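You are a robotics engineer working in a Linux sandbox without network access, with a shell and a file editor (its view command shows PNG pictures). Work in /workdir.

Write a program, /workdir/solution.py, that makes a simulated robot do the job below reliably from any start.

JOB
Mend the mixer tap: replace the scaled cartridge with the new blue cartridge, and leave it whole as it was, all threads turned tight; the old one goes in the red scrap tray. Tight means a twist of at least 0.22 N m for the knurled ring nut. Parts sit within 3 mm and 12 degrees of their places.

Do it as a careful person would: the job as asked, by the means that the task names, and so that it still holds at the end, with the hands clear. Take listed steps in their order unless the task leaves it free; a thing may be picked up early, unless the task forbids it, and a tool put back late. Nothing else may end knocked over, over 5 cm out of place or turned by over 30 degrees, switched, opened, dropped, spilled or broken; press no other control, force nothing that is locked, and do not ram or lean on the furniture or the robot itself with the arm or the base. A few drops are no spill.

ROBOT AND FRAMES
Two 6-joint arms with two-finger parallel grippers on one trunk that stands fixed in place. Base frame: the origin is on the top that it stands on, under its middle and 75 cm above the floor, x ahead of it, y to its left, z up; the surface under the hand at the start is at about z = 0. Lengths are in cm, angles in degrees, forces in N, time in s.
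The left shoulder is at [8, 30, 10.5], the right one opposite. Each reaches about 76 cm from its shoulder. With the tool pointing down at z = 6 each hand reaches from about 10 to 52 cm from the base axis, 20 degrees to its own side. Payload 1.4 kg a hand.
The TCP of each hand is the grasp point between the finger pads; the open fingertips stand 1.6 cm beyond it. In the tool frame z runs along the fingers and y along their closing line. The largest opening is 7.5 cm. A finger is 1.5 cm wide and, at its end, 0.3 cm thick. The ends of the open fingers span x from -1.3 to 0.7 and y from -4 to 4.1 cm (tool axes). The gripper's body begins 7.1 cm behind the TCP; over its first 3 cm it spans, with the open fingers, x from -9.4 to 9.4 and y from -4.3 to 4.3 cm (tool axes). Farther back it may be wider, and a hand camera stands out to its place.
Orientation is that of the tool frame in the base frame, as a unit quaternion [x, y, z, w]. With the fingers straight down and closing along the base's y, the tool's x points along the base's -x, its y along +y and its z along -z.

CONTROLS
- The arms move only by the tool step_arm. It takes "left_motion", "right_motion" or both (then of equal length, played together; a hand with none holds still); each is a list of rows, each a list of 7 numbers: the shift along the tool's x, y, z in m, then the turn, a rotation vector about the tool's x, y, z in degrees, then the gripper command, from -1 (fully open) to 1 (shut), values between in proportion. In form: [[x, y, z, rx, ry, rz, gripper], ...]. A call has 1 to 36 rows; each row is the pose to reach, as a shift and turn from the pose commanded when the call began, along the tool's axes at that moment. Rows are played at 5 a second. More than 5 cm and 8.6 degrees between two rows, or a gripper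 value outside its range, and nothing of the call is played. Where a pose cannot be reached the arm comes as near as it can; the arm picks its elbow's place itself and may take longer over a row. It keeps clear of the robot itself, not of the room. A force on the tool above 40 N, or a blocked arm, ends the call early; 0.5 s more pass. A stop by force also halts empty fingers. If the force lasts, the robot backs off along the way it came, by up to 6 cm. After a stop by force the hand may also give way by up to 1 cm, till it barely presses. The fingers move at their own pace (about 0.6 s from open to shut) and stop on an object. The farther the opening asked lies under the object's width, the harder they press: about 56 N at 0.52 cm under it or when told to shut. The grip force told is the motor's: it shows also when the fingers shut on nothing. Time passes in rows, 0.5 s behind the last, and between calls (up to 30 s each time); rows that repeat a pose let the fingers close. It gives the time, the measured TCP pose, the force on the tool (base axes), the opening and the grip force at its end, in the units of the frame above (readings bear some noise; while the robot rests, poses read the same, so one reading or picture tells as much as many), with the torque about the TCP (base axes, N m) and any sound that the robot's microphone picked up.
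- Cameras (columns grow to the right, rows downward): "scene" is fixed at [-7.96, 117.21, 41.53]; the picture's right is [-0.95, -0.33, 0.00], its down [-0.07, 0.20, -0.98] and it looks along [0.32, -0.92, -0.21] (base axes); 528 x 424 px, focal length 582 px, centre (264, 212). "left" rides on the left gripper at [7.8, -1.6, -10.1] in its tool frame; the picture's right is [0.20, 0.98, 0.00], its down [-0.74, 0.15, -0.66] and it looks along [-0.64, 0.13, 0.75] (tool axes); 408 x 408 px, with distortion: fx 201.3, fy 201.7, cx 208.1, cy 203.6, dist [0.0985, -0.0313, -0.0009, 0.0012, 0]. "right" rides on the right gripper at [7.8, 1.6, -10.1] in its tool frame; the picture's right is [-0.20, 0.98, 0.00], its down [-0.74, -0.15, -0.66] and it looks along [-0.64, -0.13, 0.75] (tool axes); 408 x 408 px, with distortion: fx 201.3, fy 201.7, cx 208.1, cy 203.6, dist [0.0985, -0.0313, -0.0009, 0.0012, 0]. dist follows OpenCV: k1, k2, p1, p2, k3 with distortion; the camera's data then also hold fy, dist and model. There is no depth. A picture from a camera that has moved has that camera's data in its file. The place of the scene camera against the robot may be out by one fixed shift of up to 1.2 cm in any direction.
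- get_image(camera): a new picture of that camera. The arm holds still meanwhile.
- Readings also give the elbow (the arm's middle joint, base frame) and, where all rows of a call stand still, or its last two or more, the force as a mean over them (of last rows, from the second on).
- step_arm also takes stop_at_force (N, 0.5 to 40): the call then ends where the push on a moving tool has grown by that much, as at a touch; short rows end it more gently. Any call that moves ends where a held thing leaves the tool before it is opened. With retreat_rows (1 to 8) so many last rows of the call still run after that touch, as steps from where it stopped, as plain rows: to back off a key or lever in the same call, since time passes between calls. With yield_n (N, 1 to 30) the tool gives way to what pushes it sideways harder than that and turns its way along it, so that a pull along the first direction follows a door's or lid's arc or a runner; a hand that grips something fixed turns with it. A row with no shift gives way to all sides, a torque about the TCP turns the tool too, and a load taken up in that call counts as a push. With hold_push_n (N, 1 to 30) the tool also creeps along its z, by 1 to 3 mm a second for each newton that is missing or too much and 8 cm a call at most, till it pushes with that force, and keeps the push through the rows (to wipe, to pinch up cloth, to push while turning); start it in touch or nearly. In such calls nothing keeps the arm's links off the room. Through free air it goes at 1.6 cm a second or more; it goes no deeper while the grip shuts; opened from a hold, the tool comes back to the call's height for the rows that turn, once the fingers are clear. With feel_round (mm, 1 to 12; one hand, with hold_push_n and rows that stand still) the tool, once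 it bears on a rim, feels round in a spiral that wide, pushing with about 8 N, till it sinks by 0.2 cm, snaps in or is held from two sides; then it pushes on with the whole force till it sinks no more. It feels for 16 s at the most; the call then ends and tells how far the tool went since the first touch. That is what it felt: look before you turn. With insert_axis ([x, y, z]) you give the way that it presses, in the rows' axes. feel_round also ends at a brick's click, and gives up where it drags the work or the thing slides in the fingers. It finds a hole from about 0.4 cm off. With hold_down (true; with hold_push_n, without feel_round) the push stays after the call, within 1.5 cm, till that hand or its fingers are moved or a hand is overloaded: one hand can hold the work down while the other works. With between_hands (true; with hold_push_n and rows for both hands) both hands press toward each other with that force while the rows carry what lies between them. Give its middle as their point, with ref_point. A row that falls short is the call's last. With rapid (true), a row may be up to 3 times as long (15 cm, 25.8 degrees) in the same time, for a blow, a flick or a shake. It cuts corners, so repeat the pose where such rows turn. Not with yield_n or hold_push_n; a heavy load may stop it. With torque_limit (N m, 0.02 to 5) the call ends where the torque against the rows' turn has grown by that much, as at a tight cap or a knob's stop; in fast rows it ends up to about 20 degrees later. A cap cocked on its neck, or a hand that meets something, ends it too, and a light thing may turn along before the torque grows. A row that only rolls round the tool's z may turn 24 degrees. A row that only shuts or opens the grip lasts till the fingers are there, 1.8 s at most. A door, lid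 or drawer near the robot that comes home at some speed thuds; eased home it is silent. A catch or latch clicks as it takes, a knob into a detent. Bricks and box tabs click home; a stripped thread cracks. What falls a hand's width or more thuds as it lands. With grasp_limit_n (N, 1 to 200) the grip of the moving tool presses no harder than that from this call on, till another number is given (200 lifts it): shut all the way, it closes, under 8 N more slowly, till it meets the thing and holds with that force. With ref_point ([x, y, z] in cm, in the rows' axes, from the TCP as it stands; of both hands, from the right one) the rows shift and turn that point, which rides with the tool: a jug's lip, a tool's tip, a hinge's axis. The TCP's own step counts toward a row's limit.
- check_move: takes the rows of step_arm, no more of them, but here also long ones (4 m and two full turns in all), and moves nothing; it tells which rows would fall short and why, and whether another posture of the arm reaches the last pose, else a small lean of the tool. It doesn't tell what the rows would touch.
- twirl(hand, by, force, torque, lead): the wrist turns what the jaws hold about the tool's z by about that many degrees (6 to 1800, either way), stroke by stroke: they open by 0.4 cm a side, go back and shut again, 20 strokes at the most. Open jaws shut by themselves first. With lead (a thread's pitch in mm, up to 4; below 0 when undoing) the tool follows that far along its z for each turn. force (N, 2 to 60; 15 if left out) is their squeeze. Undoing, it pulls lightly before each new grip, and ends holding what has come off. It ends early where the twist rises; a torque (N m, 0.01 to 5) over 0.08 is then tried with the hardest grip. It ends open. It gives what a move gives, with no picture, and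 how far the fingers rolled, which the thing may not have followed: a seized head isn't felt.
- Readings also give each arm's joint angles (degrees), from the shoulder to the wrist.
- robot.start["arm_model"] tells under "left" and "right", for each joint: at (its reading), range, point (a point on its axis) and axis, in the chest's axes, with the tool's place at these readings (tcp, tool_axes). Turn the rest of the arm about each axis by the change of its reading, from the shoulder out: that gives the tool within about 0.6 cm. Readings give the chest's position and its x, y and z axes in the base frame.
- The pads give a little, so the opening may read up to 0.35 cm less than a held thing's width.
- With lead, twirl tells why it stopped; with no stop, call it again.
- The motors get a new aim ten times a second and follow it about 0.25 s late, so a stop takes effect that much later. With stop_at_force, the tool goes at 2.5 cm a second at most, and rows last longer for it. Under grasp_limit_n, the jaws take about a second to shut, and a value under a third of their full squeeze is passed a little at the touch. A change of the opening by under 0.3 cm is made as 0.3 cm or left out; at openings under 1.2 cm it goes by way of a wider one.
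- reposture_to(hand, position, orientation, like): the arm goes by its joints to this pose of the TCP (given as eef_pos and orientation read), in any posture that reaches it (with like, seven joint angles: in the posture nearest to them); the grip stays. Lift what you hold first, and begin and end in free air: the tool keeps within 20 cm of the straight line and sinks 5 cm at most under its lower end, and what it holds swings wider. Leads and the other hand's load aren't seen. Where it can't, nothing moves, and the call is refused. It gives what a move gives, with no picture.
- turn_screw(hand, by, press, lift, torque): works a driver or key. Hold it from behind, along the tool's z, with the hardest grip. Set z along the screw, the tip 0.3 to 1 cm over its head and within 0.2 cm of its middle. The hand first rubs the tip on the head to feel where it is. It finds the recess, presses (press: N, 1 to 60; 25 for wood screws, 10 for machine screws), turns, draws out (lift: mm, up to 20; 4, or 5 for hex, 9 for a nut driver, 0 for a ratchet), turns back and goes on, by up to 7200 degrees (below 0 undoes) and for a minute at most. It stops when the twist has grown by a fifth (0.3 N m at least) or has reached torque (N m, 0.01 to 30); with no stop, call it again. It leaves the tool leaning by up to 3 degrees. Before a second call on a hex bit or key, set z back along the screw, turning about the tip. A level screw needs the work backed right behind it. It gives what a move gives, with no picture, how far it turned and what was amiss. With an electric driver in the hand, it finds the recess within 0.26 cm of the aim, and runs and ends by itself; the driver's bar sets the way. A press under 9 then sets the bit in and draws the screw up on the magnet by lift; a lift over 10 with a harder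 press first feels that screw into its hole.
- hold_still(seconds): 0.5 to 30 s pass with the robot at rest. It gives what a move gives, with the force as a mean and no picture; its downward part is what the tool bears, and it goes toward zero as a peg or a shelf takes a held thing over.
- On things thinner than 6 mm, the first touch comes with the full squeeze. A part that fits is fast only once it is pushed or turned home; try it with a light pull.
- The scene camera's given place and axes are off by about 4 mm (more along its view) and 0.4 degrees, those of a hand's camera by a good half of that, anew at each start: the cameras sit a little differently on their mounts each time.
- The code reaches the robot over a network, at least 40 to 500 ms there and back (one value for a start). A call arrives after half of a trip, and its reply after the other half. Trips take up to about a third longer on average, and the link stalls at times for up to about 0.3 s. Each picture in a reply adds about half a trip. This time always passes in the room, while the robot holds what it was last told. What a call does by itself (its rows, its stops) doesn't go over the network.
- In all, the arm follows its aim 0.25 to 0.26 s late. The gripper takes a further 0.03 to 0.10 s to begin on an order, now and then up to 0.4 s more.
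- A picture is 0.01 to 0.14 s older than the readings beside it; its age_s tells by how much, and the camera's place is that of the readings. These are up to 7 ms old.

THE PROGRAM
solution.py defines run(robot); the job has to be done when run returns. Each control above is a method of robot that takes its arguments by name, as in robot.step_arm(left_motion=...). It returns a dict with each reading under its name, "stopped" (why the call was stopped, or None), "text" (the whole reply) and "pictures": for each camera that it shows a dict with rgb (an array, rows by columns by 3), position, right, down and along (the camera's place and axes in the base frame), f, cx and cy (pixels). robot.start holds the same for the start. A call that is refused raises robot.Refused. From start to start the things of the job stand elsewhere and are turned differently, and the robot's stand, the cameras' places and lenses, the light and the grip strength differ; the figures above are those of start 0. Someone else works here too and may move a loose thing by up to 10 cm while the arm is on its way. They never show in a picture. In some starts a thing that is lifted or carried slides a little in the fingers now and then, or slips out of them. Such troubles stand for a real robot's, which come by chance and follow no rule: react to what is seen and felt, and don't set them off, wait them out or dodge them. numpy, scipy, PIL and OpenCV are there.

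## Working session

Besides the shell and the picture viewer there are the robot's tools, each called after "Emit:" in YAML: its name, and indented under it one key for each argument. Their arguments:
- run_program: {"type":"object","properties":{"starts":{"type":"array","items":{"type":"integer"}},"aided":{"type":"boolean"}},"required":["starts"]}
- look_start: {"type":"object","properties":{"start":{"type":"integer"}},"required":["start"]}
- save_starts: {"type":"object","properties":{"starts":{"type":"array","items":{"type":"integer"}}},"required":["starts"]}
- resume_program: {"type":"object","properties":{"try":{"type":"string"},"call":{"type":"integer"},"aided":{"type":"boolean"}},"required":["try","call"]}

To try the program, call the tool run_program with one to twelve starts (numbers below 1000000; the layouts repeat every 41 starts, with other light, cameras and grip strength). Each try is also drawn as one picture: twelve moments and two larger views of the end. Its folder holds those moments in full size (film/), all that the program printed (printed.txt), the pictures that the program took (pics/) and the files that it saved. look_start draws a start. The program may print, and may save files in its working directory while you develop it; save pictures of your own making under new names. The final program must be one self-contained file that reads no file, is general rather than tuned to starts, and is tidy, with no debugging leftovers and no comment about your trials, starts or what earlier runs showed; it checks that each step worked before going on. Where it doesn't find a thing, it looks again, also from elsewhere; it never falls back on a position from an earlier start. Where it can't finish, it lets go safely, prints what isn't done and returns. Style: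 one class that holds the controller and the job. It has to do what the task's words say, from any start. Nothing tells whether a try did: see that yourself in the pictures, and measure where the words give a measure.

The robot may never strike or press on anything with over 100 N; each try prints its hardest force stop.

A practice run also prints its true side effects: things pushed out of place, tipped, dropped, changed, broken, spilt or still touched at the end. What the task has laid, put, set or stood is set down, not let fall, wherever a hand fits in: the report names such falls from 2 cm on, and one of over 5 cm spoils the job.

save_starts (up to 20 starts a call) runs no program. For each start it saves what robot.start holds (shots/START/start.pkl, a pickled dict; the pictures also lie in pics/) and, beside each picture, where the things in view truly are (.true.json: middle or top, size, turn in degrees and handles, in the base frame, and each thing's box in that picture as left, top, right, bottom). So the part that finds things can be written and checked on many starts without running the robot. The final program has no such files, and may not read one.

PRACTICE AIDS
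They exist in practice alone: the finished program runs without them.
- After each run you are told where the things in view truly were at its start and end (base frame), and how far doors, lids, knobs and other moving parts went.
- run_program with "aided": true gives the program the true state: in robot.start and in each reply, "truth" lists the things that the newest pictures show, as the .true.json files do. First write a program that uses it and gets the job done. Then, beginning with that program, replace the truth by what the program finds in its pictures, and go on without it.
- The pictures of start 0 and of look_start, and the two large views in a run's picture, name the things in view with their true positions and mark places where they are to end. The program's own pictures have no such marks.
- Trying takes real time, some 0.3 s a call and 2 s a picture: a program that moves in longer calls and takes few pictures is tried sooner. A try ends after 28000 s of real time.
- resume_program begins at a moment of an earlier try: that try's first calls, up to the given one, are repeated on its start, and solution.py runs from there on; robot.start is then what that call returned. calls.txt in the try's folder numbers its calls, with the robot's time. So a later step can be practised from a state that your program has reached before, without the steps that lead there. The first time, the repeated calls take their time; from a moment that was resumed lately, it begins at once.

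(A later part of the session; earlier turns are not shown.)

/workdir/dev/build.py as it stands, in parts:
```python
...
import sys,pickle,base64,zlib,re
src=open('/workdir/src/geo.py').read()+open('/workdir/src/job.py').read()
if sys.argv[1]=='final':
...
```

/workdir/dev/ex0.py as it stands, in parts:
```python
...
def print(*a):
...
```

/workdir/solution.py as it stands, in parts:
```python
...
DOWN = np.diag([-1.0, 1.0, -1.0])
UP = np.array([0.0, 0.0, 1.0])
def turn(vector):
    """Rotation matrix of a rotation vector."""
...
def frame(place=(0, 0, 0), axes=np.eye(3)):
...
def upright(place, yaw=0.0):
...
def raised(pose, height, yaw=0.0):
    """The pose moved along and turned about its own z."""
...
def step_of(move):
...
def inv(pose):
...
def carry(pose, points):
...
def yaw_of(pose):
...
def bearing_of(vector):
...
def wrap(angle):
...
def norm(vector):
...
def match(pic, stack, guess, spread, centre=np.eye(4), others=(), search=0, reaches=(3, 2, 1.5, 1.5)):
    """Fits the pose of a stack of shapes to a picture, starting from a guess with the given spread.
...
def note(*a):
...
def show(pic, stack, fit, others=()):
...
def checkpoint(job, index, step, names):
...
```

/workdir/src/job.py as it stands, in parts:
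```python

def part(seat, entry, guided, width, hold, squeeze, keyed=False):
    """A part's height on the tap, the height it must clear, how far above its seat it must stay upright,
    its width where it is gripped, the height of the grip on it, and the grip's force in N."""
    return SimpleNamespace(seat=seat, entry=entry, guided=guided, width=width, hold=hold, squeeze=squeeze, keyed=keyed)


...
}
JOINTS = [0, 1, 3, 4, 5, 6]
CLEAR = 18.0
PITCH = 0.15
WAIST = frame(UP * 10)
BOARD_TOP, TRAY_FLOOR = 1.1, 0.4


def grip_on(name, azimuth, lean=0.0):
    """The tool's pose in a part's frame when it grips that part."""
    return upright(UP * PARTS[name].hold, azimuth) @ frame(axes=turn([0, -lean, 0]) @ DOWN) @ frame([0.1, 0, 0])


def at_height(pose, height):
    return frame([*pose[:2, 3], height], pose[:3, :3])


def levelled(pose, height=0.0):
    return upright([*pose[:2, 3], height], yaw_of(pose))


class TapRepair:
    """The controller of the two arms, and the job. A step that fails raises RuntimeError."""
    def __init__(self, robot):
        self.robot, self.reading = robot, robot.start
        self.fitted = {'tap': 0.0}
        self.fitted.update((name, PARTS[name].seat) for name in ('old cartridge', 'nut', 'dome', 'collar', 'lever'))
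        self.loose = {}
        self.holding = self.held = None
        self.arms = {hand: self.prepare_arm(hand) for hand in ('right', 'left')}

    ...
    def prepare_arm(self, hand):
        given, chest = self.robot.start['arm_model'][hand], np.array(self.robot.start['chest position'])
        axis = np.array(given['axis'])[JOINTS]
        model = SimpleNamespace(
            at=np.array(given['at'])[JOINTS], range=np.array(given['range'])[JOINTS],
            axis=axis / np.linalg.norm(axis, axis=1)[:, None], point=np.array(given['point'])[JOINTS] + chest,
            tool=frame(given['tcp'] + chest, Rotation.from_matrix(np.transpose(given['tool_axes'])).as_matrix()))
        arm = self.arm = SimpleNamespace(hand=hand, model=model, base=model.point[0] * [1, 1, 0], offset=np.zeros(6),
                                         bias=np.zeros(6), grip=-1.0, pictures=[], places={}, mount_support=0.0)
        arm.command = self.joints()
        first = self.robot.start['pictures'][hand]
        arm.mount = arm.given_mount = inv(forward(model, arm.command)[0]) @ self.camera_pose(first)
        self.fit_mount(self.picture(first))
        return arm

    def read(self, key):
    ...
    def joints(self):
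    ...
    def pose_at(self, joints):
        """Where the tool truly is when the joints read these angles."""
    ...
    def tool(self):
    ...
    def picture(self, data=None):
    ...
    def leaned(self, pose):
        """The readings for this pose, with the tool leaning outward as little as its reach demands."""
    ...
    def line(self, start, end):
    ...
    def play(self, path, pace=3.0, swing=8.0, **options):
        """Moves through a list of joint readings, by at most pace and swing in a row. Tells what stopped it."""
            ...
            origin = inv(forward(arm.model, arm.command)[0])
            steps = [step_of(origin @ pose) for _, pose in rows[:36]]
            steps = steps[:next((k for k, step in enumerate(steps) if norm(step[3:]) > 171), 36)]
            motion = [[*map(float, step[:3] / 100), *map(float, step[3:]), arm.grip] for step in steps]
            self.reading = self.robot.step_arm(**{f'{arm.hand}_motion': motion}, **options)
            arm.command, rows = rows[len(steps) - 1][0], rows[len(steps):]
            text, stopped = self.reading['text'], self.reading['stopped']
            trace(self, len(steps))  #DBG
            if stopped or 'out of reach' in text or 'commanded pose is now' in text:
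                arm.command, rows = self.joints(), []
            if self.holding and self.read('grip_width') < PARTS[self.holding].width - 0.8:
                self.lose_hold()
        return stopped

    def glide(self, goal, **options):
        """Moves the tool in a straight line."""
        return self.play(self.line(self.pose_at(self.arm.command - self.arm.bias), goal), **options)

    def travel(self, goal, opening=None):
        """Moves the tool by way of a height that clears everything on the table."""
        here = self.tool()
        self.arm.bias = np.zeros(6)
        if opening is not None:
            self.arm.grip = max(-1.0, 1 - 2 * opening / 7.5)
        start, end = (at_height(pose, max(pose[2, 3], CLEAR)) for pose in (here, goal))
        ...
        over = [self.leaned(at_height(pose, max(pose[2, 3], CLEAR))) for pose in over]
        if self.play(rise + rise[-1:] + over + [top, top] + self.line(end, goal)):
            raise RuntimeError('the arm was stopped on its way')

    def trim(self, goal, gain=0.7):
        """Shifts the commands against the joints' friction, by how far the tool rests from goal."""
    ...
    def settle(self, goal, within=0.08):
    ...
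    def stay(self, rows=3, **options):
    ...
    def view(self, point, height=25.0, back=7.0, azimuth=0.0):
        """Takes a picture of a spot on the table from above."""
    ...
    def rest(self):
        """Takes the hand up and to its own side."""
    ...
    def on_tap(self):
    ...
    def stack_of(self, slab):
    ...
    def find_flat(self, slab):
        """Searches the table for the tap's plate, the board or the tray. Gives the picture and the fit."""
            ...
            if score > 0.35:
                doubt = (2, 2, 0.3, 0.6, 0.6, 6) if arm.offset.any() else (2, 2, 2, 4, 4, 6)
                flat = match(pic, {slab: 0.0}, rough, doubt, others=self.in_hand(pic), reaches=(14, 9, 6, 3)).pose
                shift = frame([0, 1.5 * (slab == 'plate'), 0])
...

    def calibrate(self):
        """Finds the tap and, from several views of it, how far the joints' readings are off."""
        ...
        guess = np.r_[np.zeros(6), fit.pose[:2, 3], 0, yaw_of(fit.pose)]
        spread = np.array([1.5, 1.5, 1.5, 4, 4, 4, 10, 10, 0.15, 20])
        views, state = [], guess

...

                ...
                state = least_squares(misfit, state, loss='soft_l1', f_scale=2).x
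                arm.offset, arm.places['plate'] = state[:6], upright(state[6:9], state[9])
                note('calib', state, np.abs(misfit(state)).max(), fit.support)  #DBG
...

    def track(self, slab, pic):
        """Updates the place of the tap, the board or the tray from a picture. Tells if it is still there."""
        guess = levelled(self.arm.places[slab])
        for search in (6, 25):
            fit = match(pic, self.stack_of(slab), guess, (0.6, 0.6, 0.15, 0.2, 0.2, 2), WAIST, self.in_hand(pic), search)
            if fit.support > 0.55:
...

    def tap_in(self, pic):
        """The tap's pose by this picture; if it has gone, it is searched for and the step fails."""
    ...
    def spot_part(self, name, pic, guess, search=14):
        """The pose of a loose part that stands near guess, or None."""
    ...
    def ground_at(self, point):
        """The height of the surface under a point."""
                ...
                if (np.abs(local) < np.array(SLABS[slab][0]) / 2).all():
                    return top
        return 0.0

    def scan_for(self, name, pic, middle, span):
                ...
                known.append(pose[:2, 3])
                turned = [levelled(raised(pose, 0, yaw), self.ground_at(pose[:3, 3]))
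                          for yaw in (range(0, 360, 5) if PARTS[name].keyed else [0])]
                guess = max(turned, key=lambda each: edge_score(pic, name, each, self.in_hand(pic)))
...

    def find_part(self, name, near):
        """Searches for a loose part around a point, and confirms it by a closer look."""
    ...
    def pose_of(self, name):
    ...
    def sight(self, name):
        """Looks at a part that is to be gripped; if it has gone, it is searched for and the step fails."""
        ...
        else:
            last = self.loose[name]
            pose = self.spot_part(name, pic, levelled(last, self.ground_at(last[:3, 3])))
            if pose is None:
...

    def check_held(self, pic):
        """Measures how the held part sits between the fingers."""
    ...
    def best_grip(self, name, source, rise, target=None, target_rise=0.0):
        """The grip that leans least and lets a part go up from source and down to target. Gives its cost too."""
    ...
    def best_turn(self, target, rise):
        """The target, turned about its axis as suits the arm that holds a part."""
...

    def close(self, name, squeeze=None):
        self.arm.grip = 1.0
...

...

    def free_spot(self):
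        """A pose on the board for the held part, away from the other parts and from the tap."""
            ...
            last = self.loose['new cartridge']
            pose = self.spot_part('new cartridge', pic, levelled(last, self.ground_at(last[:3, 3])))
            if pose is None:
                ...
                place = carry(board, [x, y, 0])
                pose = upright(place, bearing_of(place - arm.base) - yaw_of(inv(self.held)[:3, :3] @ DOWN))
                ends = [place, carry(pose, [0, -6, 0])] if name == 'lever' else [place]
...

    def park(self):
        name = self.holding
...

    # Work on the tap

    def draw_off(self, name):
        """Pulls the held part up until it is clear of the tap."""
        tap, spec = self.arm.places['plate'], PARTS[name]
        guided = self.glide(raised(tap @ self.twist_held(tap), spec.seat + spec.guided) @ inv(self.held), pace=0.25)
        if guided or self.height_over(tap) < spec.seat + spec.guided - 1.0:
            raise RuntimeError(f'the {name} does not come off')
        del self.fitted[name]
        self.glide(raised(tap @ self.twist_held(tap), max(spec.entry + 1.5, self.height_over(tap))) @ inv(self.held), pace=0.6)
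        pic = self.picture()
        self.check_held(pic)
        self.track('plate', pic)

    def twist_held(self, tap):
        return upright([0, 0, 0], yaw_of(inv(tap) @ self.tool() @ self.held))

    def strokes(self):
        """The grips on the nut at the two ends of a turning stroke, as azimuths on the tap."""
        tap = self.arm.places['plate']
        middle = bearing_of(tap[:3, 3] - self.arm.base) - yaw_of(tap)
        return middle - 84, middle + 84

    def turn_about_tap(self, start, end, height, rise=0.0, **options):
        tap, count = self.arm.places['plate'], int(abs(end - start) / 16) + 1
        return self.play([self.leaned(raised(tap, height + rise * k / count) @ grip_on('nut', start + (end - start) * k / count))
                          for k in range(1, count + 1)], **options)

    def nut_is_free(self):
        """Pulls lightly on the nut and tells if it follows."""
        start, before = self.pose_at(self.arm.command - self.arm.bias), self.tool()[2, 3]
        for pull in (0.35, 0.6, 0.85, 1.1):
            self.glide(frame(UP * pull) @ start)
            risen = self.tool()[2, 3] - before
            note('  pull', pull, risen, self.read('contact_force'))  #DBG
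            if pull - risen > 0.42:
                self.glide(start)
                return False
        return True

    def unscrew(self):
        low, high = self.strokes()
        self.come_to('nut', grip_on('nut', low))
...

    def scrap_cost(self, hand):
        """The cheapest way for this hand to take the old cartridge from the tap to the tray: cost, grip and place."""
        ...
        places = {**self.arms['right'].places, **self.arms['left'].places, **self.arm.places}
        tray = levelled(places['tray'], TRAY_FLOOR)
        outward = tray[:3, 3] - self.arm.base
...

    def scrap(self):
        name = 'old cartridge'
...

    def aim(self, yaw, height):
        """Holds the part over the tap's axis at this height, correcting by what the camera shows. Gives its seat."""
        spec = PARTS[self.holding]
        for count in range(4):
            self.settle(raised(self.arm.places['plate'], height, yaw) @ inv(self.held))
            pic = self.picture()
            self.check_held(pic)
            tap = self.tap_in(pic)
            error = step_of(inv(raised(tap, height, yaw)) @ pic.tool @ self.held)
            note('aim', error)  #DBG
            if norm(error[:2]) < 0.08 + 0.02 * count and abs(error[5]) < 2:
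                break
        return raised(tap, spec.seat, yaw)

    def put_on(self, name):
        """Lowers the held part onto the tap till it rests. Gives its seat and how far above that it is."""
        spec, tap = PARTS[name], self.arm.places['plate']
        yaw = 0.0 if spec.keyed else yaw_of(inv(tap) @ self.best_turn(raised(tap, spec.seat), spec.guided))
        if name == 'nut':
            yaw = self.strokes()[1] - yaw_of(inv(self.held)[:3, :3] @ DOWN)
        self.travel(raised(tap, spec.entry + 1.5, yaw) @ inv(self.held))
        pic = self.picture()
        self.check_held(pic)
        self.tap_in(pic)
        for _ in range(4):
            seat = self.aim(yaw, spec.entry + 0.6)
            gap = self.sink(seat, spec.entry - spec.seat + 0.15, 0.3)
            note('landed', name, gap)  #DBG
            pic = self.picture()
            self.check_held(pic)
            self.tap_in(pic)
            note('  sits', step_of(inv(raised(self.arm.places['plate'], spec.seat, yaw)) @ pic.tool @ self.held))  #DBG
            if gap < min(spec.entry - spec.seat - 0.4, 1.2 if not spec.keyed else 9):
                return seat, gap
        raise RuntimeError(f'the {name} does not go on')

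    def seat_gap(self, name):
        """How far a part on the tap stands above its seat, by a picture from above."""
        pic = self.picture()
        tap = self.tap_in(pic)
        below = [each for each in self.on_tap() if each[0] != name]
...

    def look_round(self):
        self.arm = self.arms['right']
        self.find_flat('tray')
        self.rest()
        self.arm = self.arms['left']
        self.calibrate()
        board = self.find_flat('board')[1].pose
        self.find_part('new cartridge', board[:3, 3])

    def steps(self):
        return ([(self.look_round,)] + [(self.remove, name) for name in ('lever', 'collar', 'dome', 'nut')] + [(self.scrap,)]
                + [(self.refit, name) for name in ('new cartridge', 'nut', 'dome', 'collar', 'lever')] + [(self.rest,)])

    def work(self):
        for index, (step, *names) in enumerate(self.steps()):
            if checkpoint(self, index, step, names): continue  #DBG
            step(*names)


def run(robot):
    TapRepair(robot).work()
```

```bash
cd /workdir && cp src/job.py dev/job_v1.py && python3 - <<'E'
s=open('src/job.py').read()
def rep(a,b,cnt=1):
    global s
    assert s.count(a)>=1,a
    s=s.replace(a,b) if cnt==0 else s.replace(a,b,cnt)
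def between(a,b,new):
    global s
    i=s.index(a); j=s.index(b,i) if b else len(s)
    s=s[:i]+new+s[j:]

between("def part(","JOINTS =",'''def part(seat, entry, guided, width, hold, squeeze, past=0.0, push=0.0, top=None, keyed=False, snaps=False):
    """What the job knows of a part.

    seat: its height on the tap; entry: the height it must clear; guided: how far above its seat it must stay upright;
    width, hold, squeeze: its width at the grip, the grip's height on it and the grip's force in N;
    past: how near its seat it is once past every rim; push: the force in N that it is put on with;
    top: the opening of the fingers and the height on the part for pressing it home from above.
    """
    return SimpleNamespace(**locals())


PARTS = {
    'old cartridge': part(6.7, 9.7, 3.3, 1.6, 5.15, 200),
    'new cartridge': part(6.7, 9.7, 3.8, 1.6, 5.15, 200, 0.2, 24, (0.0, 6.82), keyed=True),
    'nut': part(8.77, 13.55, 2.3, 3.9, 1.85, 200, 0.8, 7),
    'dome': part(8.55, 13.55, 2.0, 4.5, 1.85, 35, 0.7, 15, (2.4, 2.25), snaps=True),
    'collar': part(10.78, 13.55, 1.5, 2.55, 1.78, 15, 0.3, 7, (2.0, 0.9)),
    'lever': part(12.0, 13.55, 2.3, 3.7, 1.85, 200, 0.6, 20, (1.0, 2.38), keyed=True, snaps=True),
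}
''')
rep("CLEAR = 18.0\n","CLEAR = 18.0\nFINGERTIP = 1.56\nTOUCH = 7.0\n")
rep('''def grip_on(name, azimuth, lean=0.0):
    """The tool's pose in a part's frame when it grips that part."""
    return upright(UP * PARTS[name].hold, azimuth) @ frame(axes=turn([0, -lean, 0]) @ DOWN) @ frame([0.1, 0, 0])
''','''def grip_on(name, azimuth, lean=0.0):
    """The tool's pose in a part's frame when it grips that part."""
    return upright(UP * PARTS[name].hold, azimuth) @ frame(axes=turn([0, -lean, 0]) @ DOWN) @ frame([0.1, 0, 0])


def azimuth_of(tool):
    return yaw_of(tool[:3, :3] @ DOWN)


def above(pose, height):
    return frame(UP * height) @ pose
''')
rep('''def levelled(pose, height=0.0):
    return upright([*pose[:2, 3], height], yaw_of(pose))''','''def levelled(pose, height=0.0):
    """The pose stood upright, and raised by height."""
    return upright(pose[:3, 3] + UP * height, yaw_of(pose))''')
rep("        self.loose = {}\n","        self.loose, self.heard, self.twists = {}, set(), [0.1] * 3\n")
rep("bias=np.zeros(6), grip=-1.0, pictures=[], places={}, mount_support=0.0)","bias=np.zeros(6), grip=-1.0, table=0.0, drag=0.0, pictures=[], places={},\n                                         mount_support=0.0, in_step=True)")
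rep('''            if stopped or 'out of reach' in text or 'commanded pose is now' in text:
                arm.command, rows = self.joints(), []
''','''            self.heard.update(sound for sound in ('snap', 'pop') if sound in text)
            if stopped or 'out of reach' in text or 'commanded pose is now' in text:
                arm.command, arm.bias, arm.in_step, rows = self.joints(), np.zeros(6), False, []
''')
rep('''    def glide(self, goal, **options):
        """Moves the tool in a straight line."""
        return self.play(self.line(self.pose_at(self.arm.command - self.arm.bias), goal), **options)
''','''    def aimed(self):
        """The pose that the tool is meant to have."""
        return self.pose_at(self.arm.command - self.arm.bias)

    def glide(self, goal, **options):
        """Moves the tool in a straight line."""
        return self.play(self.line(self.aimed(), goal), **options)

    def get_in_step(self):
        """After a stop, makes the robot's commanded pose and the program's agree again. Needs free air."""
        arm = self.arm
        arm.command, arm.bias, arm.in_step = self.joints(), np.zeros(6), True
        self.reading = self.robot.reposture_to(hand=arm.hand, position=self.read('eef_pos').tolist(),
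                                               orientation=self.read('orientation').tolist(),
                                               like=self.read('joint angles').tolist())
''')
rep('''        here = self.tool()
        self.arm.bias = np.zeros(6)
''','''        if not self.arm.in_step:
            self.glide(at_height(self.tool(), max(self.tool()[2, 3], CLEAR)))
            self.get_in_step()
        here = self.tool()
        self.arm.bias = np.zeros(6)
''')
rep('''        if self.play(rise + rise[-1:] + over + [top, top] + self.line(end, goal)):
''','''        if self.play(rise + rise[-1:] + over + [top, top] + self.line(end, goal)):
''')
rep("spread = np.array([1.5, 1.5, 1.5, 4, 4, 4, 10, 10, 0.15, 20])","spread = np.array([1.5, 1.5, 1.5, 4, 4, 4, 10, 10, 0.4, 20])")
rep("arm.offset, arm.places['plate'] = state[:6], upright(state[6:9], state[9])","arm.offset, arm.table, arm.places['plate'] = state[:6], state[8], upright(state[6:9], state[9])")
rep("doubt = (2, 2, 0.3, 0.6, 0.6, 6) if","doubt = (2, 2, 0.5, 0.6, 0.6, 6) if")
rep("flat = match(pic, {slab: 0.0}, rough, doubt,","flat = match(pic, {slab: 0.0}, above(rough, arm.table), doubt,")
rep('''        guess = levelled(self.arm.places[slab])
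        for search in (6, 25):
            fit = match(pic, self.stack_of(slab), guess, (0.6, 0.6, 0.15, 0.2, 0.2, 2)''','''        guess = at_height(levelled(self.arm.places[slab]), self.arm.table)
        for search in (6, 25):
            fit = match(pic, self.stack_of(slab), guess, (0.6, 0.6, 0.2, 0.2, 0.2, 2)''')
rep('''                    return top
        return 0.0
''','''                    return self.arm.places[slab][2, 3] + top
        return self.arm.table
''')
rep("turned = [levelled(raised(pose, 0, yaw), self.ground_at(pose[:3, 3]))\n                          for yaw in (range(0, 360, 5) if PARTS[name].keyed else [0])]","turned = [levelled(raised(pose, 0, yaw)) for yaw in (range(0, 360, 5) if PARTS[name].keyed else [0])]")
rep("pose = self.spot_part(name, pic, levelled(last, self.ground_at(last[:3, 3])))","pose = self.spot_part(name, pic, levelled(last))")
rep("pose = self.spot_part('new cartridge', pic, levelled(last, self.ground_at(last[:3, 3])))","pose = self.spot_part('new cartridge', pic, levelled(last))")
rep("bearing_of(place - arm.base) - yaw_of(inv(self.held)[:3, :3] @ DOWN))","bearing_of(place - arm.base) - azimuth_of(inv(self.held)))")

between("    def close(self","    def free_spot",'''    def close(self, name):
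        self.arm.grip = 1.0
        self.stay(6, grasp_limit_n=PARTS[name].squeeze)
        if abs(self.read('grip_width') - PARTS[name].width) > 0.4:
            self.open(PARTS[name].width + 2)
            raise RuntimeError(f'the fingers missed the {name}')

    def open(self, opening):
        self.holding = None
        self.arm.grip = max(-1.0, 1 - 2 * opening / 7.5)
        self.stay(3)

    def come_to(self, name, grip, opening):
        """Brings the fingers to a part, looking on the way."""
        hover = max(3.5, 15.2 - self.fitted[name] - PARTS[name].hold + FINGERTIP) if name in self.fitted else 3.5
        self.travel(raised(self.pose_of(name), hover) @ grip, opening)
        for _ in range(3):
            before = self.pose_of(name)
            pose = self.sight(name)
            if norm(pose[:2, 3] - before[:2, 3]) < 0.6:
                break
            self.glide(raised(pose, hover) @ grip)
        self.glide(raised(pose, 2.0) @ grip, pace=1.0)
        self.trim(raised(pose, 2.0) @ grip)
        self.settle(raised(pose, 0.7) @ grip, 0.15)
        goal = self.sight(name) @ grip
        self.settle(goal, 0.11)

    def take_hold(self, name):
        self.close(name)
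        self.holding, self.held = name, inv(self.tool()) @ self.pose_of(name)
        self.held[1, 3] -= carry(self.held, UP * (PARTS[name].hold - 0.8))[1]

    def grasp(self, name, grip):
        if grip is None:
            raise RuntimeError(f'the {name} is out of reach')
        note('GRASP', name, step_of(grip @ frame(axes=DOWN)))  #DBG
        self.come_to(name, grip, PARTS[name].width + 2.2)
        self.take_hold(name)

    def lose_hold(self):
        name, self.holding = self.holding, None
        if name not in self.fitted:
            fallen = levelled(self.tool() @ self.held)
            self.loose[name] = at_height(fallen, self.ground_at(fallen[:3, 3]))
        raise RuntimeError(f'the {name} slipped out of the fingers')

    def push(self):
        """How hard the tool presses down, beyond the joints' friction."""
        return self.read('contact_force')[2] - self.arm.drag

    def sink(self, goal, free, limit):
        """Lowers the tool toward goal till it presses with limit or a part snaps in. Gives its height above goal.

        More than free above goal it should meet nothing.
        """
        height, drags = self.aimed()[2, 3] - goal[2, 3], []
        self.heard.clear()
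        while True:
            height -= 0.3 if self.push() < 12 else 0.15
            stopped = self.glide(above(goal, height))
            actual = self.tool()[2, 3] - goal[2, 3]
            note('  sink', height, actual, step_of(inv(goal) @ self.tool()))  #DBG
            if actual > free and actual - height < 0.5:
                drags.append(self.read('contact_force')[2])
                self.arm.drag = np.clip(np.median(drags), 0, 8)
                self.trim(above(goal, height), 0.5)
            elif self.push() > limit and actual - height > 0.1 or self.read('contact_force')[2] > 33:
                return actual
            if stopped or 'snap' in self.heard or actual < -0.9 or height < actual - 2.5:
                return actual

    def unload(self):
        """Takes the push off the tool where it has got to."""
        self.glide(at_height(self.aimed(), self.tool()[2, 3] + 0.05), pace=0.4)

    def let_go(self, rise=3.5):
        self.open(PARTS[self.holding].width + 1.4)
        self.glide(above(self.aimed(), rise), pace=1.0)

    def set_down(self, target):
        name = self.holding
        self.travel(raised(target, 1.8) @ inv(self.held))
        self.check_held(self.picture())
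        goal = target @ inv(self.held)
        self.settle(above(goal, 1.2), 0.15)
        if self.sink(goal, 0.5, TOUCH) > 0.7:
            raise RuntimeError(f'something is in the way of the {name}')
        self.unload()
        self.loose[name] = levelled(self.tool() @ self.held)
        self.let_go()

''')
between("    def draw_off(self","    def scrap_cost",'''    def draw_off(self, name):
        """Pulls the held part up until it is clear of the tap."""
        spec, start = PARTS[name], self.aimed()
        rise = spec.seat + spec.guided - (inv(self.arm.places['plate']) @ start @ self.held)[2, 3]
        if self.glide(above(start, rise), pace=0.25) or self.tool()[2, 3] < start[2, 3] + rise - 1.0:
            raise RuntimeError(f'the {name} does not come off')
        del self.fitted[name]
        self.glide(above(start, rise + max(spec.entry + 1.5 - spec.seat - spec.guided, 0)), pace=0.6)
        pic = self.picture()
        self.check_held(pic)
        self.track('plate', pic)

    def strokes(self):
        """The grips on the nut at the two ends of a turning stroke, as azimuths on the tap."""
        tap = self.arm.places['plate']
        middle = bearing_of(tap[:3, 3] - self.arm.base) - yaw_of(tap)
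        return middle - 84, middle + 84

    def round_nut(self, start, end, lift):
        """Moves the tool about the nut from one azimuth to another."""
        nut = raised(self.pose_of('nut'), lift)
        self.play([self.leaned(nut @ grip_on('nut', azimuth)) for azimuth in np.linspace(start, end, int(abs(end - start) / 15) + 2)[1:]])

    def wind(self, start, end, lift):
        """Turns the gripped nut in steps till it resists. Gives the twist that it bore over three steps, in N m."""
        way, now, twists, borne = np.sign(end - start), start, [0.0] * 3, 0.0
        while abs(end - now) > 0.5 and borne < 0.5:
            step = way * min(14 if twists[-1] < 0.18 else 3, abs(end - now))
            self.fitted['nut'] += step * PITCH / 360
            self.round_nut(now, now + step, lift)
            now += step
            self.twists.append(-way * self.read('torque')[2])
            twists.append(self.twists[-1] - np.median(self.twists))
            borne = max(borne, twists[-1] if twists[-1] > 0.85 else min(twists[-3:]))
            drift = norm(self.tool()[:2, 3] - self.aimed()[:2, 3])
            note('  step', round(now - start), round(twists[-1], 2), drift)  #DBG
            if drift > 0.9:
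                break
        if twists[-1] > 0.18:
            self.round_nut(now, now - way * twists[-1] * 7, lift)
        return borne

    def regrip_nut(self, azimuth):
        tap = self.arm.places['plate']
        middle = np.mean(self.strokes())
        self.open(PARTS['nut'].width + 1.8)
        self.round_nut(middle + wrap(azimuth_of(inv(tap) @ self.aimed()) - middle), azimuth, 0.2)
        self.fitted['nut'] = PARTS['nut'].seat + np.clip(self.seat_gap('nut'), 0, 0.6)
        self.settle(self.pose_of('nut') @ grip_on('nut', azimuth), 0.12)
        self.take_hold('nut')

    def nut_is_free(self):
        """Pulls lightly on the nut and tells if it follows."""
        start, before = self.aimed(), self.tool()[2, 3]
        for pull in np.arange(0.2, 2.0, 0.2):
            self.glide(above(start, pull))
            risen, force = self.tool()[2, 3] - before, -self.read('contact_force')[2] - 1.5 * self.arm.drag
            note('  pull', pull, risen, self.read('contact_force'))  #DBG
            if force > 8:
                break
            if risen > 0.6:
                return True
        self.glide(start)
        return False

    def unscrew(self):
        low, high = self.strokes()
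        self.grasp('nut', grip_on('nut', low))
        for _ in range(14):
            self.wind(low, high, 0.12)
            if self.nut_is_free():
                self.held = inv(self.tool()) @ raised(self.pose_of('nut'), self.tool()[2, 3] - (self.pose_of('nut') @ grip_on('nut', 0))[2, 3])
                return
            self.regrip_nut(low)
        raise RuntimeError('the nut does not come off')

    def take_off(self, name):
        if name == 'nut':
            self.unscrew()
        else:
            self.grasp(name, self.best_grip(name, self.pose_of(name), PARTS[name].guided)[1])
        self.draw_off(name)

    def remove(self, name):
        if name in self.fitted:
            self.take_off(name)
        if self.holding:
            self.set_down(self.free_spot())
        else:
            self.view(self.loose[name][:3, 3], 19.0, 4.0)
        self.sight(name)

''')
between("    def park(self","    # Work on the tap","")
rep("tray = levelled(places['tray'], TRAY_FLOOR)","tray = at_height(levelled(places['tray']), self.arm.table + TRAY_FLOOR)")
between("    def scrap(self","    def aim(",'''    def choose_scrap_hand(self):
        costs = {hand: self.scrap_cost(hand)[0] for hand in ('right', 'left')}
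        note('scrap costs', costs)  #DBG
        if costs['left'] > max(20, costs['right']):
            self.rest()
            self.arm = self.arms['right']
            self.calibrate()

    def scrap(self):
        name = 'old cartridge'
        if name in self.fitted:
            self.find_flat('tray')
            self.grasp(name, self.scrap_cost(self.arm.hand)[1])
            self.draw_off(name)
        if not self.holding:
            self.pick_up(name, None)
        self.find_flat('tray')
        self.set_down(self.best_turn(self.scrap_cost(self.arm.hand)[2], 3.0))
        self.sight(name)
        del self.loose[name]
        if self.arm.hand == 'right':
            self.rest()
            self.arm = self.arms['left']

    def pick_up(self, name, target):
        self.grasp(name, self.best_grip(name, self.loose[name], 3.5, target, PARTS[name].guided)[1])
        del self.loose[name]
        self.glide(above(self.aimed(), 2.0), pace=0.5)
        self.check_held(self.picture())

''')
between("    def aim(","    def look_round",'''    def aim(self, yaw, height):
        """Holds the part over the tap's axis at this height, correcting by what the camera shows.

        Gives the tool's pose with the part in its seat.
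        """
        for count in range(4):
            self.settle(raised(self.arm.places['plate'], height, yaw) @ inv(self.held))
            pic = self.picture()
            self.check_held(pic)
            tap = self.tap_in(pic)
            error = step_of(inv(raised(tap, height, yaw)) @ pic.tool @ self.held)
            note('aim', error)  #DBG
            if norm(error[:2]) < 0.09 + 0.02 * count and abs(error[5]) < 2:
                break
        return raised(tap, PARTS[self.holding].seat, yaw) @ inv(self.held)

    def feel_round(self, goal, gap, radius):
        """Rubs the held part round on a rim, pressing lightly, so that it can drop in."""
        seat, swing = goal @ self.held, 14 * radius * PARTS[self.holding].keyed
        circle = [upright([radius * np.cos(theta), radius * np.sin(theta), gap - 0.3], swing * np.sin(2 * theta))
                  for theta in np.radians(np.arange(0, 421, 20))] + [frame(UP * (gap - 0.3))]
        self.play([self.leaned(seat @ shift @ inv(self.held)) for shift in circle])

    def put_on(self, name):
        """Lowers the held part onto the tap till it is past every rim. Gives the tool's pose with the part seated."""
        spec, tap = PARTS[name], self.arm.places['plate']
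        yaw = 0.0 if spec.keyed else yaw_of(inv(tap) @ self.best_turn(raised(tap, spec.seat), spec.guided))
        if name == 'nut':
            yaw = self.strokes()[1] - azimuth_of(inv(self.held))
        self.travel(raised(tap, spec.entry + 1.5, yaw) @ inv(self.held))
        pic = self.picture()
        self.check_held(pic)
        self.tap_in(pic)
        goal, entry = self.aim(yaw, spec.entry + 0.7), spec.entry - spec.seat
        gap = self.sink(goal, entry + 0.15, TOUCH)
        for radius in (0.15, 0.25, 0.35, 0.5, None):
            if name == 'new cartridge' and gap < entry - 0.5:
                gap = self.sink(goal, np.inf, spec.push)
            note('landed', name, gap)  #DBG
            if gap < spec.past:
                return goal
            if radius:
                self.feel_round(goal, gap, radius)
                gap = self.sink(goal, np.inf, TOUCH + 2)
        raise RuntimeError(f'the {name} does not go on')

    def seat_gap(self, name):
        """How far a part on the tap stands above its seat, by a picture."""
        pic = self.picture()
        tap = self.tap_in(pic)
        below = [each for each in self.on_tap() if each[0] != name]
        fit = match(pic, {name: 0.0}, raised(tap, self.fitted[name]), (0.06, 0.06, 0.5, 1.5, 1.5, 5), frame(UP), below, 8)
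        offset = step_of(inv(raised(tap, PARTS[name].seat)) @ fit.pose)
        note('seat gap', name, offset, fit.support)  #DBG
        show(pic, {name: 0.0}, fit, below)  #DBG
        if fit.support < 0.45:
            raise RuntimeError(f'the {name} is not seen on the tap')
        return offset[2]

    def press_home(self, name):
        """Presses on a part from above with the fingertips."""
        spec = PARTS[name]
        opening, height = spec.top
        grip = above(self.best_grip(name, raised(self.pose_of(name), height + FINGERTIP - spec.hold), 1.0)[1],
                     height + FINGERTIP - spec.hold)
        self.come_to(name, above(grip, 1.0), opening)
        self.sink(raised(self.arm.places['plate'], spec.seat) @ grip, 0.7, 28)
        self.glide(at_height(self.aimed(), 17.5), pace=1.0)
        self.open(spec.width + 1.4)

    def screw_on(self):
        low, high = self.strokes()
        self.fitted['nut'] = (inv(self.arm.places['plate']) @ self.tool())[2, 3] - PARTS['nut'].hold
        slips = 0
        for count in range(14):
            twist = self.wind(high, low, -0.1)
            note('stroke', count, twist)  #DBG
            slips += twist > 0.35
            if twist > 0.5 or slips == 3:
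                return
            self.regrip_nut(high)
        raise RuntimeError('the nut does not get tight')

    def refit(self, name):
        spec = PARTS[name]
        if name in self.fitted:
            self.take_off(name)
        if not self.holding:
            self.pick_up(name, raised(self.arm.places['plate'], spec.seat))
        goal = self.put_on(name)
        self.fitted[name] = spec.seat
        if name == 'nut':
            self.screw_on()
        else:
            if spec.snaps and 'snap' not in self.heard:
                self.sink(goal, np.inf, spec.push)
            self.unload()
        self.fitted[name] = spec.seat
        self.let_go(spec.entry + 2.5 - spec.seat)
        gap = self.seat_gap(name)
        if spec.top and (gap > 0.2 or spec.snaps and 'snap' not in self.heard):
            self.press_home(name)
            gap = self.seat_gap(name)
        if gap > 0.28:
            raise RuntimeError(f'the {name} is not in its seat')

''')
between("    def look_round",None,'''    def look_round(self):
        self.arm = self.arms['right']
        self.find_flat('tray')
        self.rest()
        self.arm = self.arms['left']
        self.calibrate()
        board = self.find_flat('board')[1].pose
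        self.find_part('new cartridge', board[:3, 3])

    def back_off(self):
        """Lets go of a part that is still on the tap, and takes the hand up."""
        if self.holding in self.fitted:
            self.glide(self.tool())
            self.open(PARTS[self.holding].width + 1.4)
        self.glide(at_height(self.aimed(), max(self.tool()[2, 3], CLEAR)), pace=0.6)

    def steps(self):
        return ([(self.look_round,)] + [(self.remove, name) for name in ('lever', 'collar', 'dome', 'nut')]
                + [(self.choose_scrap_hand,), (self.scrap,)]
                + [(self.refit, name) for name in ('new cartridge', 'nut', 'dome', 'collar', 'lever')] + [(self.rest,)])

    def work(self):
        for index, (step, *names) in enumerate(self.steps()):
            if checkpoint(self, index, step, names): continue  #DBG
            for attempt in range(4):
                try:
                    if attempt:
                        self.back_off()
                    step(*names)
                    break
                except (RuntimeError, self.robot.Refused) as trouble:
                    note('TROUBLE', trouble, traceback.extract_tb(trouble.__traceback__)[-2:][0].name)  #DBG
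                    print(trouble)
            else:
                return


def run(robot):
    TapRepair(robot).work()
''')
open('src/job.py','w').write(s)
E
python3 dev/build.py dev; python3 -m pyflakes solution.py 2>/dev/null | head
```

```text
(no output)
```

Emit:
run_program:
  starts: [1,3,5,8]
  aided: true

```text
start 1: the program ran to its end; ended at 1027 s after 702 calls; force stops 0; side effects: none; picture: runs/017_start1/film.png
truly, at the start (base frame, cm): mixer tap middle [34.0, 13.6, 4.9], turned -105.0 degrees; blue cartridge middle [38.0, 39.3, 4.5], turned -73.0 degrees; red collar ring middle [35.6, 13.1, 11.2], turned -105.0 degrees; dome cover middle [35.6, 13.1, 9.6], turned -105.0 degrees; mixer lever middle [32.9, 13.8, 13.2], turned -105.0 degrees; red scrap tray top [34.8, -11.0, 0.4], turned -108.0 degrees; mixer tap leaflet middle [56.9, 21.1, 13.3], turned -91.0 degrees; spare parts board middle [29.7, 43.0, 0.6], turned -73.0 degrees; red scrap tray middle [34.8, -11.0, 1.1], turned -108.0 degrees
truly, at the end (base frame, cm): mixer tap middle [34.0, 13.6, 4.9], turned -105.0 degrees; dome cover middle [35.6, 13.1, 9.6], turned -104.0 degrees; mixer lever middle [32.9, 13.8, 13.2], turned -103.0 degrees; scaled cartridge middle [34.1, -9.0, 3.8], turned -18.0 degrees; red scrap tray top [34.8, -11.0, 0.4], turned -108.0 degrees; spare parts board middle [29.7, 43.0, 0.6], turned -73.0 degrees; red scrap tray middle [34.8, -11.0, 1.1], turned -108.0 degrees; mixer tap leaflet middle [56.9, 21.1, 13.3], turned -91.0 degrees
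the dome does not go on

start 3: the program ran to its end; ended at 1048 s after 729 calls; force stops 0; side effects: none; picture: runs/017_start3/film.png
truly, at the start (base frame, cm): mixer tap middle [20.4, -0.6, 4.9], turned -106.0 degrees; blue cartridge middle [35.7, 18.8, 4.5], turned -104.0 degrees; dome cover middle [22.0, -1.0, 9.6], turned -106.0 degrees; mixer lever middle [19.3, -0.3, 13.2], turned -106.0 degrees; red scrap tray top [32.9, -31.7, 0.4], turned -121.0 degrees; red scrap tray middle [32.9, -31.7, 1.1], turned -121.0 degrees; spare parts board middle [30.5, 26.3, 0.6], turned -104.0 degrees; mixer tap leaflet middle [57.5, -2.3, 13.3], turned -95.0 degrees
truly, at the end (base frame, cm): mixer tap middle [20.4, -0.6, 4.9], turned -106.0 degrees; dome cover middle [22.0, -1.0, 9.6], turned -106.0 degrees; mixer lever middle [19.3, -0.3, 13.2], turned -106.0 degrees; scaled cartridge middle [32.4, -31.6, 3.8], turned -167.0 degrees; red scrap tray top [32.9, -31.7, 0.4], turned -121.0 degrees; red scrap tray middle [32.9, -31.7, 1.1], turned -121.0 degrees; spare parts board middle [30.5, 26.3, 0.6], turned -104.0 degrees
the lever slipped out of the fingers
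the fingers missed the collar
the views of the tap do not agree
the views of the tap do not agree
the lever does not go on

start 5: the program ran to its end; ended at 1013 s after 668 calls; force stops 0; side effects: none; picture: runs/017_start5/film.png
truly, at the start (base frame, cm): mixer tap middle [23.0, 7.8, 4.9], turned -126.0 degrees; blue cartridge middle [36.4, 27.7, 4.5], turned -97.0 degrees; red collar ring middle [24.4, 6.8, 11.2], turned -126.0 degrees; dome cover middle [24.4, 6.8, 9.6], turned -126.0 degrees; mixer lever middle [22.1, 8.5, 13.2], turned -126.0 degrees; red scrap tray top [26.0, -20.9, 0.4], turned -91.0 degrees; spare parts board middle [30.3, 34.5, 0.6], turned -97.0 degrees; red scrap tray middle [26.0, -20.9, 1.1], turned -91.0 degrees; mixer tap leaflet middle [54.8, -4.8, 13.3], turned -103.0 degrees
truly, at the end (base frame, cm): mixer tap middle [23.0, 7.8, 4.9], turned -126.0 degrees; red collar ring middle [24.4, 6.9, 11.2], turned -125.0 degrees; dome cover middle [24.4, 6.8, 9.6], turned -125.0 degrees; mixer lever middle [22.1, 8.5, 13.2], turned -126.0 degrees; scaled cartridge middle [25.3, -21.5, 3.8], turned -167.0 degrees; red scrap tray top [26.0, -20.9, 0.4], turned -91.0 degrees; spare parts board middle [30.3, 34.5, 0.6], turned -97.0 degrees; red scrap tray middle [26.0, -20.9, 1.1], turned -91.0 degrees; mixer tap leaflet middle [54.8, -4.8, 13.3], turned -103.0 degrees
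the new cartridge does not go on

start 8: the program ran to its end; ended at 311 s after 157 calls; force stops 0; side effects: none; picture: runs/017_start8/film.png
truly, at the start (base frame, cm): mixer tap middle [23.4, 3.0, 4.9], turned -145.0 degrees; blue cartridge middle [38.2, 27.6, 4.5], turned -89.0 degrees; dome cover middle [24.3, 1.6, 9.6], turned -145.0 degrees; mixer lever middle [22.7, 3.9, 13.2], turned -145.0 degrees; red scrap tray top [33.8, -23.5, 0.4], turned -124.0 degrees; spare parts board middle [31.3, 33.5, 0.6], turned -89.0 degrees; red scrap tray middle [33.8, -23.5, 1.1], turned -124.0 degrees; mixer tap leaflet middle [57.1, 7.7, 13.3], turned -91.0 degrees
truly, at the end (base frame, cm): mixer tap middle [23.4, 3.0, 4.9], turned -145.0 degrees; blue cartridge middle [38.2, 27.6, 4.5], turned -89.0 degrees; red collar ring middle [39.0, 41.4, 1.6], turned -56.0 degrees; knurled ring nut middle [24.3, 1.6, 9.5], turned -145.0 degrees; dome cover middle [27.4, 26.4, 2.2], turned -85.0 degrees; mixer lever middle [28.6, 40.1, 2.3], turned -65.0 degrees; scaled cartridge middle [24.2, 1.7, 10.1], turned -145.0 degrees; red scrap tray top [33.8, -23.5, 0.4], turned -124.0 degrees; spare parts board middle [31.3, 33.5, 0.6], turned -89.0 degrees; red scrap tray middle [33.8, -23.5, 1.1], turned -124.0 degrees; mixer tap leaflet middle [57.1, 7.7, 13.3], turned -91.0 degrees
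the dome has moved
the dome has moved
the dome has moved
the dome has moved
```

```bash
cd /workdir; ls runs; for r in runs/01[7-9]* runs/020*; do echo $r; grep -E 'TROUBLE|=====|END|Error' $r/log.txt | cut -c1-150; done
```

```text
002_start1
003_start0
004_start0
005_start0
006_start0
007_start0
008_start0
009_start0
010_start0
011_start0
012_start0
013_start0
014_start0
015_start0
016_start0
017_start1
017_start3
017_start5
017_start8
runs/017_start1
===== 0 look_round [] call 0 cpu 0.60
===== 1 remove ['lever'] call 23 cpu 4.65
===== 2 remove ['collar'] call 49 cpu 5.37
===== 3 remove ['dome'] call 79 cpu 6.11
===== 4 remove ['nut'] call 104 cpu 6.71
===== 5 choose_scrap_hand [] call 271 cpu 9.10
===== 6 scrap [] call 271 cpu 11.14
===== 7 refit ['new cartridge'] call 306 cpu 14.45
===== 8 refit ['nut'] call 348 cpu 15.24
===== 9 refit ['dome'] call 520 cpu 17.61
TROUBLE the dome does not go on refit
===== 10 refit ['collar'] call 621 cpu 19.74
===== 11 refit ['lever'] call 657 cpu 20.57
===== 12 rest [] call 701 cpu 21.73
END call 702 cpu 21.76
runs/017_start3
===== 0 look_round [] call 0 cpu 0.53
===== 1 remove ['lever'] call 33 cpu 7.08
TROUBLE the lever slipped out of the fingers play
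===== 2 remove ['collar'] call 55 cpu 7.79
TROUBLE the fingers missed the collar take_hold
===== 3 remove ['dome'] call 95 cpu 8.81
===== 4 remove ['nut'] call 122 cpu 9.43
===== 5 choose_scrap_hand [] call 289 cpu 11.84
TROUBLE the views of the tap do not agree choose_scrap_hand
TROUBLE the views of the tap do not agree choose_scrap_hand
===== 6 scrap [] call 338 cpu 25.41
===== 7 refit ['new cartridge'] call 367 cpu 28.19
===== 8 refit ['nut'] call 414 cpu 29.13
===== 9 refit ['dome'] call 582 cpu 31.47
===== 10 refit ['collar'] call 621 cpu 32.23
===== 11 refit ['lever'] call 665 cpu 33.26
TROUBLE the lever does not go on refit
===== 12 rest [] call 728 cpu 35.09
END call 729 cpu 35.13
runs/017_start5
===== 0 look_round [] call 0 cpu 0.51
===== 1 remove ['lever'] call 27 cpu 4.84
===== 2 remove ['collar'] call 52 cpu 5.60
===== 3 remove ['dome'] call 77 cpu 6.30
===== 4 remove ['nut'] call 104 cpu 6.95
===== 5 choose_scrap_hand [] call 276 cpu 9.40
===== 6 scrap [] call 291 cpu 12.94
===== 7 refit ['new cartridge'] call 318 cpu 16.19
TROUBLE the new cartridge does not go on refit
===== 8 refit ['nut'] call 390 cpu 17.52
===== 9 refit ['dome'] call 551 cpu 19.88
===== 10 refit ['collar'] call 593 cpu 20.68
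===== 11 refit ['lever'] call 635 cpu 21.66
===== 12 rest [] call 667 cpu 22.59
END call 668 cpu 22.63
runs/017_start8
===== 0 look_round [] call 0 cpu 0.51
===== 1 remove ['lever'] call 29 cpu 6.12
===== 2 remove ['collar'] call 56 cpu 6.89
===== 3 remove ['dome'] call 81 cpu 7.58
TROUBLE the dome has moved remove
TROUBLE the dome has moved remove
TROUBLE the dome has moved remove
TROUBLE the dome has moved remove
END call 157 cpu 15.92
runs/020*grep: runs/020*/log.txt: No such file or directory
```

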